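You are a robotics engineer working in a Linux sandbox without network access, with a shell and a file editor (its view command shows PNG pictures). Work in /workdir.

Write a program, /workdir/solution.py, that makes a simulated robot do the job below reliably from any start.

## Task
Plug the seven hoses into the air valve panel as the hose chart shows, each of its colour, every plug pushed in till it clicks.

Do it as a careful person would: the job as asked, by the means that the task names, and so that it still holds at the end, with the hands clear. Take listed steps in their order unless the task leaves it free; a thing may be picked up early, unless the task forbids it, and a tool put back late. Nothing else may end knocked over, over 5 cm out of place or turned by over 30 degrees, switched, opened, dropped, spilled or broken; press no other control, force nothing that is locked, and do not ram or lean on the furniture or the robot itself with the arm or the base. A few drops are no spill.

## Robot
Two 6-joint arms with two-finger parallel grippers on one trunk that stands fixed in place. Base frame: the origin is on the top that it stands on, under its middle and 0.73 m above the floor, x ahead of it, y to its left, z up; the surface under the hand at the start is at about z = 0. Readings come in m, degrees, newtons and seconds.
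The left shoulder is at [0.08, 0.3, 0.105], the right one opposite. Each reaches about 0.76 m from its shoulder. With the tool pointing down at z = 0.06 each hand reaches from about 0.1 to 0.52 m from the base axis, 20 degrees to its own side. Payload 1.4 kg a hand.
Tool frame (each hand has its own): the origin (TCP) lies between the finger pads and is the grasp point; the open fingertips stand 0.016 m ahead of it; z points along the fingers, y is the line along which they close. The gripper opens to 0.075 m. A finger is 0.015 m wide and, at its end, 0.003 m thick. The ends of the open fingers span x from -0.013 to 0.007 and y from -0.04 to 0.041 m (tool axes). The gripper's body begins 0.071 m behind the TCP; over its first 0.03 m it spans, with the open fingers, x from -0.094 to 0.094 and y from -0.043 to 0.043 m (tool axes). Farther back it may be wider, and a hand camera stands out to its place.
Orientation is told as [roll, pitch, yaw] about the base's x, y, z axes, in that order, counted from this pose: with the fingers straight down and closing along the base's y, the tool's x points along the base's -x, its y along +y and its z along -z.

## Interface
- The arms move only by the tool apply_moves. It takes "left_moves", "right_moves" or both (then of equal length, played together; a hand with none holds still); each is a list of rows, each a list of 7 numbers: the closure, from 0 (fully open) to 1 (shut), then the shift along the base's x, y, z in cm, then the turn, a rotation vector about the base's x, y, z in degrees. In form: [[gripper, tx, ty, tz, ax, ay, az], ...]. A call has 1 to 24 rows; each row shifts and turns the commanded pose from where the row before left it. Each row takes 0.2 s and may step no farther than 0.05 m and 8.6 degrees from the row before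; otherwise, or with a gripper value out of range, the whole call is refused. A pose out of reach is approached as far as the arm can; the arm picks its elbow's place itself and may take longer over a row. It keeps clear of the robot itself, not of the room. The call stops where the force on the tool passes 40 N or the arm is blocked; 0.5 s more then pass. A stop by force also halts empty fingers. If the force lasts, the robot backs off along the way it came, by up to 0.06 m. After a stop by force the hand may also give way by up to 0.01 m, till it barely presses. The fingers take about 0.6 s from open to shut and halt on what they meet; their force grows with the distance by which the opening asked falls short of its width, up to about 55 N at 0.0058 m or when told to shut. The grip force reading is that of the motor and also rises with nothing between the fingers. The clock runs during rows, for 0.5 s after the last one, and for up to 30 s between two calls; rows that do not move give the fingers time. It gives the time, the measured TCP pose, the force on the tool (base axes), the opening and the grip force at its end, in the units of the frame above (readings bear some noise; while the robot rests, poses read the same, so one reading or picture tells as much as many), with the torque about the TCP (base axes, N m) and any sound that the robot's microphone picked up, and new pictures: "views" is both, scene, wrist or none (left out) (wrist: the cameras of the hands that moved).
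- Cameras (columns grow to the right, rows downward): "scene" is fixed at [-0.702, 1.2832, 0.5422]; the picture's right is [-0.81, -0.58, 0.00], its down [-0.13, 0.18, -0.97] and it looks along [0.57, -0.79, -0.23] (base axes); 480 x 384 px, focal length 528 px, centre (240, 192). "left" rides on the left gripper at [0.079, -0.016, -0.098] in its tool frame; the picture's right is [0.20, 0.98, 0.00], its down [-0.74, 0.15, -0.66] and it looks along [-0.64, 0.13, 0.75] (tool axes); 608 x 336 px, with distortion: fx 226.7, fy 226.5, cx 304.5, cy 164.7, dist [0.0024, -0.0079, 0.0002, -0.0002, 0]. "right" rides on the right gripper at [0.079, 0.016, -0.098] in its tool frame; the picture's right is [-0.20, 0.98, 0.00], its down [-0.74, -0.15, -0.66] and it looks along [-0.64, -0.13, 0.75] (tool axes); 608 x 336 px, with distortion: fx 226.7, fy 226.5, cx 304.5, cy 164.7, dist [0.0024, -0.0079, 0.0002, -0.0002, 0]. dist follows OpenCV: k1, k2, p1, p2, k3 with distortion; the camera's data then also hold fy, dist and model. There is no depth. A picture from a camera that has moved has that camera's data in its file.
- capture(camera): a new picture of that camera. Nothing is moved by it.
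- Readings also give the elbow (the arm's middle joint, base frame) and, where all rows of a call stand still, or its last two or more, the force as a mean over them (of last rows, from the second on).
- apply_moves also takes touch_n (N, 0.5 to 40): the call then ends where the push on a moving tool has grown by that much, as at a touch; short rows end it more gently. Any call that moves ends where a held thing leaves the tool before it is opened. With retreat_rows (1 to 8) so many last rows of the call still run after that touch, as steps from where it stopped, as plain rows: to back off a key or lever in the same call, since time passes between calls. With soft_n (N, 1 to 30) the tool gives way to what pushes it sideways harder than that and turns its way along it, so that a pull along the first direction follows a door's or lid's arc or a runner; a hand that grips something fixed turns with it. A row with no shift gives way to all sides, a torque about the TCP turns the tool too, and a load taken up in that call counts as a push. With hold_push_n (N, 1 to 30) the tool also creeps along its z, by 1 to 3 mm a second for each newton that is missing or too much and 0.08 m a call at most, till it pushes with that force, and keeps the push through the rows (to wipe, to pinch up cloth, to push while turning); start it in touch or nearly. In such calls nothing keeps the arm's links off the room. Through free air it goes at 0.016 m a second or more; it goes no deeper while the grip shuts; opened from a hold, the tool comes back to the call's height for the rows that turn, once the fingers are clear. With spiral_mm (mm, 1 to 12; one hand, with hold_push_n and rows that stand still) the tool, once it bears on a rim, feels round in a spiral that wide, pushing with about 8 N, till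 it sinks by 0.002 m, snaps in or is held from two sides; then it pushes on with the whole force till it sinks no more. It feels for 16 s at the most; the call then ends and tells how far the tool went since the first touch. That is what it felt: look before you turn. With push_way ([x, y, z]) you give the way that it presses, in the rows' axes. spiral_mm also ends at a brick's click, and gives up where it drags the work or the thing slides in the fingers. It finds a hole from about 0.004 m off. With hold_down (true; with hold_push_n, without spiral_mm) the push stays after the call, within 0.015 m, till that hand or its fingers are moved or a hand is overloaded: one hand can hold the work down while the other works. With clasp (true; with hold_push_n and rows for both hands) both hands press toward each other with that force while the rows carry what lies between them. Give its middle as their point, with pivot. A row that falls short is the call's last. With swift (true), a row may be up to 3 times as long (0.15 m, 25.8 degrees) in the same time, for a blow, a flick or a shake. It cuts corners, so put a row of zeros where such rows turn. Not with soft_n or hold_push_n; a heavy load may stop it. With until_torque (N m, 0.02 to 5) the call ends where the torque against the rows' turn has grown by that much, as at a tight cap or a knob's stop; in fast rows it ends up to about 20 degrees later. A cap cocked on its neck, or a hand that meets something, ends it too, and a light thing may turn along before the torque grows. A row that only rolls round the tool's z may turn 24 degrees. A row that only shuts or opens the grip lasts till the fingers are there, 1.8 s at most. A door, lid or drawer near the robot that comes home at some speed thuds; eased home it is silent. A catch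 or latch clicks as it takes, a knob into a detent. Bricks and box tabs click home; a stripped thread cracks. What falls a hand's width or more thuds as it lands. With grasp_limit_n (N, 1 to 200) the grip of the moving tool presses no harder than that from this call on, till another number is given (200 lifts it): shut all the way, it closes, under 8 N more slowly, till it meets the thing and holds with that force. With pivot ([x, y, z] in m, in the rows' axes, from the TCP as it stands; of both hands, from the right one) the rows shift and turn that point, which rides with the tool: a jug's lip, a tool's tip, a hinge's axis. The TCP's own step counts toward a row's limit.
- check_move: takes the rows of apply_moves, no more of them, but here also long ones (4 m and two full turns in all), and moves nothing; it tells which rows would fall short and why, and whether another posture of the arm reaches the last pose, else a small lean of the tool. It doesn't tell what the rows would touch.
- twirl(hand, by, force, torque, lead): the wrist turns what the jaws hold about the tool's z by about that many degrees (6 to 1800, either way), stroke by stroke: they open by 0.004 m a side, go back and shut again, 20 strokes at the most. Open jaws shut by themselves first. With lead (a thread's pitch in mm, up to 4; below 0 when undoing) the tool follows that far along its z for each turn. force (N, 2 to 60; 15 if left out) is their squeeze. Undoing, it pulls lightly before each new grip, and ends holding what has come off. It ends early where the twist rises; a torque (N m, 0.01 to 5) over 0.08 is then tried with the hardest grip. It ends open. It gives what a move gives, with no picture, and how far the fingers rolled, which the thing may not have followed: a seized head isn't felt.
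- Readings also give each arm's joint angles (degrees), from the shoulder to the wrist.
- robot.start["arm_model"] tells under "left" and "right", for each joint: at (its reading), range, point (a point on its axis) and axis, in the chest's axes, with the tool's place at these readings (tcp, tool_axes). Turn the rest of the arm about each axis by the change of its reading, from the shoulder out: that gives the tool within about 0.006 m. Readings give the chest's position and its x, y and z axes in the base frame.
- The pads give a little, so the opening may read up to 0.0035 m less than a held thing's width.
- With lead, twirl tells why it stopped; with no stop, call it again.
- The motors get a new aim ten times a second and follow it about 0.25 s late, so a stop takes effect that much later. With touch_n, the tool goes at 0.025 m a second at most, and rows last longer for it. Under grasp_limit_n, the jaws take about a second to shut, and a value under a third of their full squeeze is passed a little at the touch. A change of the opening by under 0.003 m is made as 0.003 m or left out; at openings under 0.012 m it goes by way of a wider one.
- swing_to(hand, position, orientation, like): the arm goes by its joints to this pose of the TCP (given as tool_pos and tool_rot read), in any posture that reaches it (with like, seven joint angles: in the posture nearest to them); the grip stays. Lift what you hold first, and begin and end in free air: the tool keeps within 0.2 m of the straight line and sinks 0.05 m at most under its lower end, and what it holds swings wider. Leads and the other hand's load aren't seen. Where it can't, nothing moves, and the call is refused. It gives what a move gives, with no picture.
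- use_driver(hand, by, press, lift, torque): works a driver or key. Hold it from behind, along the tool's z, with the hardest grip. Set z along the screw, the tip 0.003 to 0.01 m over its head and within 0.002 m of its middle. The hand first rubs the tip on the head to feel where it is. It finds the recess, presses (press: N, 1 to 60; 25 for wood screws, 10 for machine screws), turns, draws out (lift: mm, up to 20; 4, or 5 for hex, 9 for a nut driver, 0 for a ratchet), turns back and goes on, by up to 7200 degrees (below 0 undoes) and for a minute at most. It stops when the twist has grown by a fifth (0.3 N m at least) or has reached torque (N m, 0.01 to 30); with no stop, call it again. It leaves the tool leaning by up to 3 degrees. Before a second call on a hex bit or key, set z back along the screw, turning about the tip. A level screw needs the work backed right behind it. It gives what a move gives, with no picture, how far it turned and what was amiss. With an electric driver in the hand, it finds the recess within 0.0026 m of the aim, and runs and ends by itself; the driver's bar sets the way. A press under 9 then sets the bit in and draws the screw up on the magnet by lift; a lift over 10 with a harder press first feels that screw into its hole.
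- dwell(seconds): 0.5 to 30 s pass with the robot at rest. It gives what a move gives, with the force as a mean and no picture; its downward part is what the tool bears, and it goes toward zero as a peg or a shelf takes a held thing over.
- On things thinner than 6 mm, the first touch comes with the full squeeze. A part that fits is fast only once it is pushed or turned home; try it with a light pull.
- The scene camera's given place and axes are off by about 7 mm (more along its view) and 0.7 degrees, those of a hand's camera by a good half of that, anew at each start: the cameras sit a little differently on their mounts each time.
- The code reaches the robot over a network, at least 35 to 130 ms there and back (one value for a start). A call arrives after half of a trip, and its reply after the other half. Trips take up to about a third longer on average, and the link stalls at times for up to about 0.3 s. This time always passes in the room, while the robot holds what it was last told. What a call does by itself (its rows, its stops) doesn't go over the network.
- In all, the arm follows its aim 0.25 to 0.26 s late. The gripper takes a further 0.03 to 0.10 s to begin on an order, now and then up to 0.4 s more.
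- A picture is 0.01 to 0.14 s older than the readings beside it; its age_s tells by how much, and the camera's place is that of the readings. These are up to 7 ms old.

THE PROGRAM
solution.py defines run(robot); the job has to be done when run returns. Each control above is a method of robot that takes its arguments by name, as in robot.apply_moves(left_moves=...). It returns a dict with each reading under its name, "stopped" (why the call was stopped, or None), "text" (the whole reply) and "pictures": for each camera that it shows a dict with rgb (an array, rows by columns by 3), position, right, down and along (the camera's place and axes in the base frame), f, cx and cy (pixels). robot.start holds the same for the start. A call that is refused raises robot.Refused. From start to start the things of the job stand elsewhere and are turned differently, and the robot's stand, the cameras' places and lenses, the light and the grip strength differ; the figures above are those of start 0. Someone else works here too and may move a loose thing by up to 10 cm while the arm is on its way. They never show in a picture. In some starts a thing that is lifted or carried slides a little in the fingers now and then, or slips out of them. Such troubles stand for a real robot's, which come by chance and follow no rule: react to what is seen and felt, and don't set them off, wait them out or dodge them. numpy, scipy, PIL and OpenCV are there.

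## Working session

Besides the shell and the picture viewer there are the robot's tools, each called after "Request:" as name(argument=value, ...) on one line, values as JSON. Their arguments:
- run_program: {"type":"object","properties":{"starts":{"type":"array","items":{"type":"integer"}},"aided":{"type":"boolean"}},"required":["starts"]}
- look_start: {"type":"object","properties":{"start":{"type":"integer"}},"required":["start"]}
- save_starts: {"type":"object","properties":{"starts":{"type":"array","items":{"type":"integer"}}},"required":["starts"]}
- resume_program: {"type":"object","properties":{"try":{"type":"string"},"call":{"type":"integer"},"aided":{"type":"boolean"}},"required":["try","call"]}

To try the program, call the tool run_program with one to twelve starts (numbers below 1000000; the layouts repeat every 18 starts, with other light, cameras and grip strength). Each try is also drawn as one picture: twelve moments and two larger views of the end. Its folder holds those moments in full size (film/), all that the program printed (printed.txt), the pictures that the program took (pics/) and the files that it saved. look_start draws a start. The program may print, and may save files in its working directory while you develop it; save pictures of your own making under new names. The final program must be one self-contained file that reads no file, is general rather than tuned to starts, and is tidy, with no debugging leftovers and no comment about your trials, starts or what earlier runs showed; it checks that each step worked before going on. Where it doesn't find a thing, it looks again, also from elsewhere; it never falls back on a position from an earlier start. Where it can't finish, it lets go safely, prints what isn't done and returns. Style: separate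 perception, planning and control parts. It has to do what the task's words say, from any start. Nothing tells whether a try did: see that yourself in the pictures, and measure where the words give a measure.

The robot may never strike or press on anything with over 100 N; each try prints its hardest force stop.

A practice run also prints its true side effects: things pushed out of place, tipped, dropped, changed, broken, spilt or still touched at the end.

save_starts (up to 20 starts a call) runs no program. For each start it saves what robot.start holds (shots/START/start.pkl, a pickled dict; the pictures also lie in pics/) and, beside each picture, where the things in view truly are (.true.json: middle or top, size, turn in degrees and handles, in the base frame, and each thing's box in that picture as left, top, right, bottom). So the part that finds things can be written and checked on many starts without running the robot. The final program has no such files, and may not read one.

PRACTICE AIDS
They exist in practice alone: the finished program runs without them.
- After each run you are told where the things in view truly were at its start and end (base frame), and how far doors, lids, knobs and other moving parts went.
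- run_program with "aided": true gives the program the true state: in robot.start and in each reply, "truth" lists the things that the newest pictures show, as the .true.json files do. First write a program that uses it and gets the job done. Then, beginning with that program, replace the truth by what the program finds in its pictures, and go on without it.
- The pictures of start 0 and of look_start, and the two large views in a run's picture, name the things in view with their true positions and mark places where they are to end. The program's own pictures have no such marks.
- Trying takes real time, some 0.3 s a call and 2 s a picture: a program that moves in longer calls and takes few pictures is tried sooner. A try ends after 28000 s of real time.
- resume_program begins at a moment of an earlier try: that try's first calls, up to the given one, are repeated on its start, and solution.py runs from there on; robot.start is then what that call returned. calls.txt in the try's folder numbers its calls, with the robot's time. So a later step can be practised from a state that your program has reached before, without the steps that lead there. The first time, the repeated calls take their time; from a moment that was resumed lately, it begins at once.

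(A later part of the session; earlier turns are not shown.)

```bash
cd /workdir; ls; wc -l src/*.py; cat dev/trace.py; cat dev/mk.sh
```

```text
dev
pics
runs
shots
solution.py
src
start0
v
    95 src/a_model.py
   248 src/b_geometry.py
   335 src/c_track.py
   453 src/d_plug.py
   251 src/e_world.py
   529 src/f_plan.py
   158 src/g_arm.py
   338 src/h_hand.py
   316 src/i_job.py
  2723 total


# ---------------- dev harness ----------------
import pickle, time, traceback, os, sys, types
np.set_printoptions(suppress=True, precision=1, linewidth=220)
SPY=None; T0=time.time(); DEPTH=[0]; D=math.degrees
def log(*a):
    with open('dev.txt','a') as f: print('[%d]'%(SPY.n if SPY else 0)+' '*DEPTH[0],*a,file=f)
class Spy:
    def __init__(s,robot,n0=0):
        s.r=robot; s.start=robot.start; s.Refused=robot.Refused; s.n=n0; s.truth=[]; s.t=0; s.pics=0; s.last=None
    def __getattr__(s,name):
        if name.startswith('__'): raise AttributeError(name)
        f=getattr(s.r,name)
        def g(**k):
            try: r=f(**k)
            except s.Refused as e: log('REFUSED',e); raise
            s.n+=1; s.t=r.get('time_s',s.t)
            if name=='capture': s.truth=r.get('truth',[]); s.pics+=1; cv2.imwrite('p%04d_%s.jpg'%(s.n,k['camera']),r["pictures"][k["camera"]]['rgb'][...,2::-1],[1,92])
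            if r.get('stopped'): log('STOP',r['stopped'][:70])
            for l in r['text'].split('\n'):
                if not l.startswith(('left_','right_','time_s','chest','stopped','left joints','right joints')) and 'stops so far' not in l and name!='capture' and l.strip(): log('>',l[:200])
            return r
        return g
    def __reduce__(s): return (dict,())
def hs(h): return 'none' if h is None else 'p%s phi %.0f along %.1f'%(h.p*1000,D(hold_angle(h)),hold_place(h)*1000)
def ps(p): return 'none' if p is None else '%s %s ax%s sc %.2f'%(p.colour,(p.pose.p*1000).round(),(p.axis*10),p.score)
def near_truth(colour,x):
    P=[t for t in SPY.truth if t['name']==colour+' hose plug']
    if not P: return None
    return min(P,key=lambda t:np.linalg.norm(np.array(t['centre'])-x))
def ts(colour,pose):
    x=pose.apply(UP*0.0031); t=near_truth(colour,x)
    return '' if t is None else '| truth d%s tilt %s (est %.0f)'%(((np.array(t['centre'])-x)*1000).round(),t['tilt'],D(math.acos(min(1,abs(pose.R[2,2])))))
def wrap(owner,name,before=None,after=None):
    f=owner[name] if isinstance(owner,dict) else getattr(owner,name)
    def g(*a,**k):
        if before: log(name,before(*a,**k))
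        DEPTH[0]+=1; t=time.time()
        try: r=f(*a,**k)
        except Trouble as e:
            if not hasattr(e,'said'): e.said=1; log('TROUBLE',name,e)
            raise
        finally: DEPTH[0]-=1
        if after: log(name,'->',after(r,*a,**k),'(%.1fs)'%(time.time()-t) if time.time()-t>1.5 else '')
        return r
    if isinstance(owner,dict): owner[name]=g
    else: setattr(owner,name,g)
def tl(T): return '%s h %.0f lean %.0f'%((T.p*1000).round(),D(math.atan2(-T.R[0,1],T.R[1,1])),D(math.acos(min(1,-T.R[2,2]))))
def tipof(h,i): return ((h.arm.tool@h.held).apply(UP*STEM_END)-h.world.mouth(i.socket))*1000
def save_ck(job,*a):
    JOB[0]=job; vp={s:h.viewpoints for s,h in job.hands.items()}
    for h in job.hands.values(): h.viewpoints=None; h.arm.reply=None
    pickle.dump(job,open('ck_%d.pkl'%SPY.n,'wb'))
    if not os.path.exists('lens.pkl'): pickle.dump({s:v.lens for s,v in vp.items()},open('lens.pkl','wb'))
    for s,h in job.hands.items(): h.viewpoints=vp[s]
    return '==== %s sim %.0f real %.0f pics %d'%(a,SPY.t,time.time()-T0,SPY.pics)
G=globals()
_fhp=fit_held_plug
def fit_held_plug(view,colour,expected,miss):
    h=JOB[0].hands[JOB[0].active]; v=copy.copy(view); v.grey=v.colours=None; v.horizon=v.horizon>0
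    with open('held.pkl','ab') as f: pickle.dump((SPY.n,h.side,v,colour,expected,h.arm.tool,SPY.truth,h.arm.width),f)
    r=_fhp(view,colour,expected,miss)
    if not r[1] and abs(hold_angle(expected)-1.45)<0.5: log('UNCLEAR',hs(r[0]))
    return r
JOB=[None]
wrap(Job,'plug_in',save_ck)
wrap(Job,'find_panel',None,lambda r,j:'%d views %s'%(len(r),j.calibration.state[:3]*1000))
wrap(Job,'survey',None,lambda r,j,*a,**k:'%s dot %s'%([len(j.world.loose(c)) for c in COLOURS],j.world.dot is not None))
wrap(Job,'scan',None,lambda r,j,*a:ps(r.plug)+(ts(r.colour,r.plug.pose) if r.plug else '')+' views %d sure %d'%(len(r.views),r.sure))
wrap(Hand,'brush',lambda h,m,w:w)
wrap(Hand,'gauge',None,lambda r,*a:r)
wrap(Hand,'draw_out',None,lambda r,*a:r)
wrap(G,'find_plugs',None,lambda r,v,*a:'%d views: '%len(v)+'; '.join(ps(p) for p in r))
wrap(Hand,'take',lambda h,g,t:'%s %s | %s | tool %s o %.0f'%(g.side,ps(g.plug),hs(g.held),tl(g.tool),g.opening*1000),lambda r,h,*a:'%s w %.1f'%(hs(h.held),h.arm.width*1000))
wrap(Hand,'unplug',lambda h,g,n,t:'%s from %d | %s | tool %s'%(g.side,n,hs(g.held),tl(g.tool)),lambda r,h,*a:'%s w %.1f'%(hs(h.held),h.arm.width*1000))
wrap(Job,'inspect',lambda j:'',lambda r,j:sorted(j.world.seated))
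wrap(G,'plug_share',None,lambda r,v,c,p:'%s %s %s'%(c,(p.p*1000).round(),r))
_hrun=Hand.run
def _hr(h,path,*o):
    try: _hrun(h,path,*o)
    except Trouble:
        log('HELD UP q',h.arm.q,'goal',path[-1],'from',path[0],len(path),repr(h.arm.reply['text'][:900])); raise
Hand.run=_hr
wrap(Hand,'find_again',None,lambda r,h,g,drop=0:'%s %s drop %.1f err %s %s'%(r,ps(g.plug),drop*1000,(g.tool.p-h.arm.tool.p)*1000,ts(g.plug.colour,g.plug.pose)))
wrap(Hand,'measure_held',None,lambda r,h,*a:'%s w %.1f %s'%(hs(h.held),h.arm.width*1000,ts(h.grasp.plug.colour,h.arm.tool@h.held)))
wrap(Hand,'stand_up',lambda h,s,t:'%s sense %d slope %.0f end %.0f'%((s.spot[:2]*1000).round(),s.sense,D(s.slope),D(s.angle)))
wrap(Hand,'insert',lambda h,i,t:'%d %s land %s'%(i.socket,tl(i.tool(h.world,h.held)),None if i.landing is None else (i.landing*1000).round()),lambda r,*a:r)
def tl2(h): return np.degrees((h.arm.tool@h.held).R[:2,2])
INS=[None]
_ins=Hand.insert
def _i2(h,i,t): INS[0]=i; return _ins(h,i,t)
Hand.insert=_i2
wrap(Hand,'press',None,lambda r,h,e,s,*a:'%s tip %s tilt %s F %s w %.1f'%(s[-1][:2],tipof(h,INS[0]),tl2(h),h.arm.force,h.arm.width*1000))
NN=[0]
_nd=Arm.nudge
def _n2(a,p,t):
    NN[0]+=1; q,l,T=a.q,a.lead,a.tool; _nd(a,p,t)
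    with open('nudge.pkl','ab') as f: pickle.dump((SPY.n,a.side,q,l,a.goal,a.lead,a.q,t,a.tool.apply(T.local(p))-p),f)
Arm.nudge=_n2
def _dp(h,*d):
    a=tipof(h,INS[0]); r=_dip(h,*d); log('dip after %d nudges from %s to %s tilt %s F %s'%(NN[0],a,tipof(h,INS[0]),tl2(h),h.arm.force)); NN[0]=0; return r
_dip=Hand.dip; Hand.dip=_dp
def _sp(r,h):
    d=h.arm.tool.twist_to(r[1]); x=h.held.apply(UP*STEM_END)
    with open('flex.pkl','ab') as f: pickle.dump((h.side,h.arm.q,h.arm.tool,r[1],x,h.arm.force,h.arm.goal,h.arm.load,h.arm.lead),f)
    return 'flex %s rot %s F %s'%((r[1].apply(x)-h.tip)*1000,np.degrees(d[3:]),h.arm.force)
wrap(Hand,'see_pressed',None,_sp)
_look=Hand.look
def look(h):
    x=np.array([0,0,0.045]); a=h.arm.tool.apply(x); v=_look(h); d=(h.arm.tool.apply(x)-a)*1000
    if h.held is not None: log('look moved',d)
    return v
Hand.look=look
wrap(Hand,'put_down',lambda h,T,t:'none' if T is None else tl(T))
wrap(Hand,'travel',None,lambda r,h,T,*a,**k:'%s %s F %s'%(h.side,tl(T),h.arm.force))
for n in ('run','glide','joints'): wrap(Hand,n)
_run=run
def run(robot):
    global SPY
    m=types.ModuleType('<run_path>'); m.__dict__.update(globals()); sys.modules['<run_path>']=m
    SPY=Spy(robot,RESUME[1] if RESUME else 0)
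    try:
        if not RESUME: _run(SPY)
        else:
            job=pickle.load(open('/workdir/runs/%s/ck_%d.pkl'%RESUME,'rb')); job.robot=SPY
            lens=pickle.load(open('/workdir/runs/%s/lens.pkl'%RESUME[0],'rb'))
            for s,h in job.hands.items(): h.arm.__dict__.setdefault('pops',0); h.arm.robot=SPY; h.viewpoints=Viewpoints(job.world,s,lens[s])
            job.prepare=lambda:None
            del job.prepare; Job.prepare=lambda j:None
            job.run(); job.finish()
    except Stop: log('stopped by harness')
    except Exception: log(traceback.format_exc()); print(traceback.format_exc()[-400:])
    log('END sim %.0f real %.0f pics %d'%(SPY.t,time.time()-T0,SPY.pics))
class Stop(BaseException): pass
COUNT=[0]
_plug_in=Job.plug_in
def _limited(*a):
    COUNT[0]+=1
    if COUNT[0]>LIMIT: save_ck(a[0]); raise Stop
    return _plug_in(*a)
Job.plug_in=_limited
#!/bin/bash
# mk.sh LIMIT [run call] : build solution.py with the tracer
cd /workdir; cat src/*.py dev/trace.py > solution.py
if [ -n "$2" ]; then echo "LIMIT=$1; RESUME=('$2',$3)" >> solution.py; else echo "LIMIT=$1; RESUME=None" >> solution.py; fi
python3 -c "import ast;ast.parse(open('/workdir/solution.py').read())"; python3 -m pyflakes src/../solution.py 2>/dev/null | grep undefined
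exit 0
```

```bash
cd /workdir; cat src/a_model.py src/b_geometry.py
```

```text
"""Plugs the seven air hoses into the valve panel as the hose chart shows.

Parts: the known shapes, geometry, perception, planning, control and the job.
Lengths are in metres, joint angles in degrees, other angles in radians.
"""
import collections
import contextlib
import copy
import functools
import itertools
import math
from dataclasses import dataclass, replace

import cv2
import numpy as np
from scipy.ndimage import map_coordinates
from scipy.spatial import cKDTree
from scipy.spatial.transform import Rotation

# ======================================================================================
# Known shapes
# ======================================================================================

MM = 0.001
UP = np.array([0.0, 0.0, 1.0])
SIDES = ("left", "right")

COLOURS = ("red", "yellow", "blue")
HOSE_LENGTHS = {"red": 0.27, "yellow": 0.33, "blue": 0.23}
# A hose curls to a U. With one plug seated, a long one lets the other lie where it is dragged, up to about
# these angles from the way that it curls; a short one stands up and sets it on end at this distance.
CURL_PLAY, SHORT_HOSE, HANGING_SPAN = {"red": 1.1, "yellow": 1.5, "blue": 0.4}, 0.25, 0.06
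Hose = collections.namedtuple("Hose", "colour sockets")
# The hose chart, from the back of the panel to its front, so that finished hoses are least in the way.
CHART = (Hose("red", (12, 14)), Hose("red", (11, 13)), Hose("yellow", (5, 10)), Hose("yellow", (7, 8)),
         Hose("blue", (2, 9)), Hose("blue", (1, 4)), Hose("blue", (3, 6)))
PLUG_SPACING = 0.045
# How much less than its length a hose spans when its free plug trails over the table, and the
# hand's height at which that plug hangs under it.
TRAIL_SLACK, HANGING_HEIGHT = 0.105, 0.21

# The panel in its own frame: x towards the chart, y to the left, z up from the table.
PLATE_TOP, BLOCK_TOP, COLLAR_MID, COLLAR_TOP = 0.0074, 0.0338, 0.0385, 0.0397
COLLAR_RING, COLLAR_ROUND = 0.00662, 0.00107
SOCKETS = {n: np.array(xy) * MM for n, xy in {
    1: (-82, 42), 2: (-82, 0), 3: (-82, -42), 4: (-35, 135), 5: (10, 135), 6: (-35, -135),
    7: (10, -135), 8: (-2, 66), 9: (-20, 0), 10: (-2, -66), 11: (24, 22), 12: (24, -22),
    13: (95, 125), 14: (95, -5)}.items()}
# The sockets from which a hose reaches well out over the table.
OUTER_SOCKETS = (1, 2, 3, 4, 5, 6, 7, 13)
BUTTONS = np.array([(-79, 132), (-79, -132)]) * MM
PLATE = np.array([-118.0, 131.6, -174.8, 174.8]) * MM
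BLOCKS = np.array([(-104.9, 27.8, 100.2, 162.2), (-104.9, 27.8, -162.2, -100.2),
                   (-42.9, 45.8, -89.6, 89.6), (-104.9, -52.3, -67.6, 67.6),
                   (71.7, 117.4, 95.3, 144.5), (71.7, 117.4, -24.5, 24.5)]) * MM
# Cylinder, piston rod and brass valve as boxes (x0, x1, y0, y1, z0, z1).
FITTINGS = np.array([(81, 108, 24, 96, 0, 33), (91, 98, -78, -24, 0, 24),
                     (80, 109, -130, -72, 0, 36), (44, 140, -130, -105, 0, 34)]) * MM
# Outer walls of the blocks that can stand a plug upright: two ends and the inward direction.
WALLS = np.array([(-104.9, -60, -104.9, 60, 0), (-104.9, 108, -104.9, 154, 0), (-104.9, -154, -104.9, -108, 0),
                  (-97, 162.2, 20, 162.2, -90), (-97, -162.2, 20, -162.2, 90),
                  (80, 144.5, 109, 144.5, -90)]) * [MM, MM, MM, MM, math.pi / 180]

# The chart's stand, measured from the green dot on it: the dot's height, the foot's distance
# in front of it, the left and right ends, the top, and how far the face leans back.
DOT_HEIGHT, CHART_FOOT, CHART_LEFT, CHART_RIGHT, CHART_TOP, CHART_LEAN = 0.054, 0.032, 0.05, 0.372, 0.27, 0.52

# The plug along its axis, from the middle of the eight-sided body towards the stem.
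BODY_HALF, BODY_FLAT, STEM_END, STEM_RADIUS = 0.012, 0.0065, 0.026, 0.003
BODY_RINGS = ((0.006, BODY_HALF), (BODY_FLAT, 0.0115), (BODY_FLAT, -0.0115), (0.006, -BODY_HALF))
CONE_END, CONE_RADII, HOSE_RADIUS, RIM_RADIUS, STEM_BEVEL = -0.020, (0.005, 0.0033), 0.002, 0.0054, 0.0015
CONE_RINGS = ((CONE_RADII[0], -BODY_HALF), (CONE_RADII[1], CONE_END))
STEM_RINGS = ((STEM_RADIUS, BODY_HALF), (STEM_RADIUS, STEM_END))
OCTAGON = np.array([(math.cos(a), math.sin(a), 0.0) for a in np.radians(np.arange(22.5, 360, 45))]) / 0.9239

# Outline of the two fingers as the left camera sees them (tool frame, fingers shut).
# The right gripper is the mirror image.
FINGER_OUTLINES = (
    np.array([(-46.9, -1.2, -42.3), (-11.2, -0.1, 13.7), (6.8, 0.3, 16.2), (7.0, -2.6, 14.2),
              (7.2, -7.2, -12.1), (9.1, -23.7, -55.3), (9.2, -23.7, -63.0),
              (-10.4, -23.3, -63.4)]) * MM,
    np.array([(-44.6, 0.6, -37.3), (-5.5, 0.3, 14.7), (7.2, 0.3, 14.8), (7.2, 3.0, 14.5),
              (7.2, 7.8, -11.9), (7.9, 22.7, -49.5), (8.2, 22.5, -71.7)]) * MM)
FULL_OPENING, WIDE_OPENING, PICK_OPENING, NARROW_OPENING, SNUG_OPENING = 0.075, 0.044, 0.03, 0.021, 0.017
# The fingers' ends and where the pads hold a plug (tool frame); the places on its axis for a flat and a steep one.
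FINGERTIP, PAD, END_HOLD, STEEP_HOLD = 0.0155, np.array([0.0005, 0.0, 0.0105]), -0.011, -0.0075
# The angles in the tool at which a plug can be pushed into a socket.
UPRIGHT = np.radians((50, 102))
# A finger in steps from its tip (x0, thickness, z0, z1), and the rest of the left hand as boxes.
FINGER_STEPS = np.array([(-8, 4, 9, 15.5), (-16, 6, -1, 9), (-25, 8, -13, -1), (-35, 14, -27, -13),
                         (-47, 20, -42, -27), (-60, 24, -66, -42)]) * MM
HAND_BOXES = np.array([(-94, 10, -45, 45, -170, -66), (62, 95, -34, 2, -118, -84),
                       (10, 62, -22, -2, -130, -105)]) * MM
# The robot's own posts on the table: x, y, radius and height.
POSTS = np.array([(0.0, 0.0, 0.055, 0.6), (0.06, 0.3, 0.05, 0.4), (0.06, -0.3, 0.05, 0.4)])


# ======================================================================================
# Geometry
# ======================================================================================

def unit(v):
    return v / np.maximum(np.linalg.norm(v, axis=-1, keepdims=True), 1e-12)


def turn(rotvec):
    return cv2.Rodrigues(np.asarray(rotvec, float))[0]


def turn_between(R_from, R_to):
    return Rotation.from_matrix(R_to @ R_from.T).as_rotvec()


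def heading(angle):
    return np.array([math.cos(angle), math.sin(angle), 0.0])


def skew(v):
    return np.array([[0, -v[2], v[1]], [v[2], 0, -v[0]], [-v[1], v[0], 0]])


@dataclass
class Pose:
    p: np.ndarray
    R: np.ndarray

    def __matmul__(self, other):
        return Pose(self.p + self.R @ other.p, self.R @ other.R)

    def inverse(self):
        return Pose(-self.R.T @ self.p, self.R.T)

    def apply(self, points):
        return np.asarray(points) @ self.R.T + self.p

    def local(self, points):
        return (np.asarray(points) - self.p) @ self.R

    def shifted(self, shift):
        return Pose(self.p + shift, self.R)

    def moved(self, twist):
        return Pose(self.p + twist[:3], turn(twist[3:]) @ self.R)

    def twist_to(self, other):
        return np.r_[other.p - self.p, turn_between(self.R, other.R)]


def box_distance(points, boxes):
    """Signed distance from each point to each box (x0, x1, y0, y1, z0, z1)."""
    gap = np.maximum(boxes[:, 0::2] - points[:, None], points[:, None] - boxes[:, 1::2])
    return np.linalg.norm(np.maximum(gap, 0), axis=2) + np.minimum(gap.max(2), 0)


def first_hit(boxes, eye, rays):
    """How many ray lengths from the eye each ray first meets one of the boxes."""
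    rays = np.where(np.abs(rays) < 1e-9, 1e-9, rays)[:, None]
    near, far = (boxes[:, 0::2] - eye) / rays, (boxes[:, 1::2] - eye) / rays
    enter, leave = np.minimum(near, far).max(2), np.maximum(near, far).min(2)
    return np.where((enter < leave) & (leave > 0), enter, np.inf).min(1)


def grid(*axes):
    return np.stack(np.meshgrid(*axes, indexing="ij"), -1).reshape(-1, len(axes))


def leaning(direction, lean):
    """Tool axes with the body side towards a heading and the fingers leaning that way."""
    return turn(UP * direction) @ turn([0, -lean, 0]) @ np.diag([-1.0, 1.0, -1.0])


def hose_curve(start, start_way, end, end_way, length):
    """Points on a smooth curve of this length that leaves each end in the given direction."""
    t = np.linspace(0, 1, 25)[:, None]
    chord = (1 - t) ** 2 * (1 + 2 * t) * start + t ** 2 * (3 - 2 * t) * end
    bulge = 3 * t * (1 - t) * ((1 - t) * start_way + t * end_way)
    curves = chord + np.linspace(0.01, length, 30)[:, None, None] * bulge
    return curves[np.abs(np.linalg.norm(np.diff(curves, axis=1), axis=2).sum(1) - length).argmin()]


def panel_boxes(filled=(), shrink=0.0):
    """Everything solid on the plate, with the plugs in the filled sockets, in the panel's frame."""
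    blocks = np.c_[BLOCKS, np.zeros(len(BLOCKS)), np.full(len(BLOCKS), BLOCK_TOP)]
    posts = [(x, y, 0.014, BLOCK_TOP + 0.009) for x, y in BUTTONS] + [(*SOCKETS[n], 0.008, 0.07) for n in filled]
    posts = [(x - half, x + half, y - half, y + half, 0, top) for x, y, half, top in posts]
    return np.vstack([blocks, FITTINGS, posts]) + shrink * np.array([1, -1, 1, -1, 0, -1])


class Kinematics:
    """Closed-form model of one arm: base yaw, three pitch joints, wrist yaw and roll."""

    UPPER, FORE, BEND, WRIST, HAND, ASIDE, SHOULDER = 0.264, 0.2522, 0.2402, 0.074, 0.1662, 0.044, 0.02

    def __init__(self, side, model, chest):
        self.sign = 1 if side == "left" else -1
        self.base = np.array(chest) + [model["point"][0][0], model["point"][0][1], model["point"][1][2]]
        self.low, self.high = np.delete(np.array(model["range"]), 2, axis=0).T

    def chain(self, q):
        """The tool's pose, and a point on each joint's axis with that axis."""
        a = np.radians(q)
        out = heading(-self.sign * a[0])
        across = np.array([-out[1], out[0], 0.0])

        def pitched(angle):
            return math.sin(angle) * out + math.cos(angle) * UP

        shoulder = self.base + self.SHOULDER * out
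        elbow = shoulder + self.UPPER * pitched(a[1])
        wrist = elbow + self.FORE * pitched(a[1] + a[2] - self.BEND)
        pitch, yaw, roll = a[1] + a[2] + a[3], self.sign * (a[4] - math.pi / 2), -self.sign * a[5]
        hub = wrist + self.WRIST * pitched(pitch)
        x0 = pitched(pitch + math.pi / 2)
        z = math.cos(yaw) * pitched(pitch) + math.sin(yaw) * across
        y0 = math.cos(yaw) * across - math.sin(yaw) * pitched(pitch)
        x = math.cos(roll) * x0 + math.sin(roll) * y0
        y = math.cos(roll) * y0 - math.sin(roll) * x0
        tool = Pose(hub + self.HAND * z + self.ASIDE * x, np.array([x, y, z]).T)
        axes = np.array([-self.sign * UP, across, across, across, -self.sign * x0, -self.sign * z])
        return tool, np.array([self.base, shoulder, elbow, wrist, hub, hub]), axes

    def forward(self, q):
        return self.chain(q)[0]

    def inverse(self, tool):
        x, z = tool.R[:, 0], tool.R[:, 2]
        hub = tool.p - self.HAND * z - self.ASIDE * x - self.base
        swing = math.atan2(hub[1], hub[0])
        out = heading(swing)
        across = np.array([-out[1], out[0], 0.0])
        pitch = math.atan2(z @ out, z[2]) % (2 * math.pi)
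        yaw = math.asin(max(-1.0, min(1.0, z @ across)))
        r = math.hypot(hub[0], hub[1]) - self.SHOULDER - self.WRIST * math.sin(pitch)
        h = hub[2] - self.WRIST * math.cos(pitch)
        cos_elbow = (r * r + h * h - self.UPPER ** 2 - self.FORE ** 2) / (2 * self.UPPER * self.FORE)
        if abs(cos_elbow) >= 1:
            return None
        bend = math.acos(cos_elbow)
        lift = math.atan2(r, h) - math.atan2(self.FORE * math.sin(bend), self.UPPER + self.FORE * cos_elbow)
        x0 = math.cos(pitch) * out - math.sin(pitch) * UP
        y0 = math.cos(yaw) * across - math.sin(yaw) * (math.sin(pitch) * out + math.cos(pitch) * UP)
        roll = math.atan2(x @ y0, x @ x0)
        elbow = bend + self.BEND
        return np.degrees([-self.sign * swing, lift, elbow, pitch - lift - elbow,
                           self.sign * yaw + math.pi / 2, -self.sign * roll])

    def margin(self, q):
        """Degrees to the nearest joint limit or to the stretched elbow."""
        return float(min((q - self.low).min(), (self.high - q).min(), q[2] - 26))

    def gravity_torques(self, q):
        tool, at, axes = self.chain(q)
        masses = ((1, 1.3, (at[1] + at[2]) / 2), (2, 1.0, (at[2] + at[3]) / 2),
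                  (3, 0.45, (at[3] + at[4]) / 2), (4, 1.0, at[4] + 0.05 * tool.R[:, 2]))
        torques = np.zeros(6)
        for link, mass, centre in masses:
            lever = centre - at[:link + 1]
            torques[:link + 1] += 9.81 * mass * (lever[:, 0] * axes[:link + 1, 1]
                                                 - lever[:, 1] * axes[:link + 1, 0])
        return torques


class View:
    """One picture with the lens and the pose (right, down, along) of its camera."""

    def __init__(self, picture):
        self.rgb = np.ascontiguousarray(picture["rgb"][..., :3])
        self.grey = cv2.GaussianBlur(self.rgb.astype(np.float32).mean(2), (0, 0), 0.5)
        u, _, vt = np.linalg.svd(np.column_stack([picture["right"], picture["down"], picture["along"]]))
        self.pose = Pose(np.array(picture["position"], float), u @ vt)
        self.focal = np.array([picture["f"], picture.get("fy", picture["f"])])
        self.centre = np.array([picture["cx"], picture["cy"]])
        self.dist = np.array(picture.get("dist", np.zeros(5)), float)
        self.size = np.array(self.grey.shape[::-1])
        self.horizon = np.full(self.grey.shape, np.inf)
        red, green, blue = cv2.GaussianBlur(self.rgb.astype(np.float32), (0, 0), 0.5).transpose(2, 0, 1)
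        tints = np.array([red - 1.2 * green, green - 1.2 * blue, blue - np.maximum(red, 0.6 * green)])
        # From 0 to 1, how surely a pixel has each of the hoses' colours.
        self.colours = np.clip(tints / (np.array([red, green, blue]) + 12) / 0.42, 0, 1)

    def at(self, pose):
        other = copy.copy(self)
        other.pose = pose
        return other

    def cut_off(self, horizon):
        """This view with nothing shown beyond the given distance at each pixel."""
        other = copy.copy(self)
        other.horizon = np.minimum(self.horizon, horizon)
        return other

    def behind(self, frame, boxes):
        """This view without what the boxes, given in that frame, hide."""
        width, height = self.size // 2
        rays = self.rays(grid(np.arange(height), np.arange(width))[:, ::-1] * 2 + 0.5) @ frame.R
        distance = first_hit(boxes, frame.local(self.pose.p), rays).reshape(height, width)
        return self.cut_off(np.kron(distance, np.ones((2, 2))) + 0.003)

    def of(self, colour):
        """This view without what hoses of the other colours hide."""
        others = np.delete(self.colours, COLOURS.index(colour), axis=0).max(0)
        return self.cut_off(np.where(others > 0.6, 0, np.inf))

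    def _distortion(self, x, y):
        k1, k2, p1, p2, k3 = self.dist
        r2 = np.minimum(x * x + y * y, 4.0)
        gain = r2 * (k1 + r2 * (k2 + r2 * k3))
        return (x * gain + 2 * p1 * x * y + p2 * (r2 + 2 * x * x),
                y * gain + 2 * p2 * x * y + p1 * (r2 + 2 * y * y))

    def project(self, points):
        local = self.pose.local(points)
        depth = np.maximum(local[..., 2], 1e-3)
        x, y = np.clip(local[..., 0] / depth, -20, 20), np.clip(local[..., 1] / depth, -20, 20)
        dx, dy = self._distortion(x, y)
        return np.stack([x + dx, y + dy], -1) * self.focal + self.centre

    def rays(self, pixels):
        seen = (np.asarray(pixels, float) - self.centre) / self.focal
        x, y = seen[..., 0], seen[..., 1]
        for _ in range(4):
            dx, dy = self._distortion(x, y)
            x, y = seen[..., 0] - dx, seen[..., 1] - dy
        return unit(np.stack([x, y, np.ones_like(x)], -1) @ self.pose.R.T)

    def on_level(self, pixels, z):
        rays = self.rays(pixels)
        return self.pose.p + rays * ((z - self.pose.p[2]) / np.minimum(rays[..., 2], -1e-3))[..., None]

    def depth(self, points):
        return self.pose.local(points)[..., 2]

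    def shows(self, points, border=3):
        """Which points lie in the picture and are not known to be hidden."""
        pixels = self.project(points)
        inside = ((pixels >= border) & (pixels <= self.size - 1 - border)).all(-1)
        index = np.clip(np.rint(pixels), 0, self.size - 1).astype(int)
        near = np.linalg.norm(points - self.pose.p, axis=-1) < self.horizon[index[..., 1], index[..., 0]]
        return inside & near & (self.depth(points) > 0.02)

    def sample(self, image, points):
        pixels = self.project(points)
        return map_coordinates(image, [pixels[..., 1], pixels[..., 0]], order=1, mode="nearest")
```

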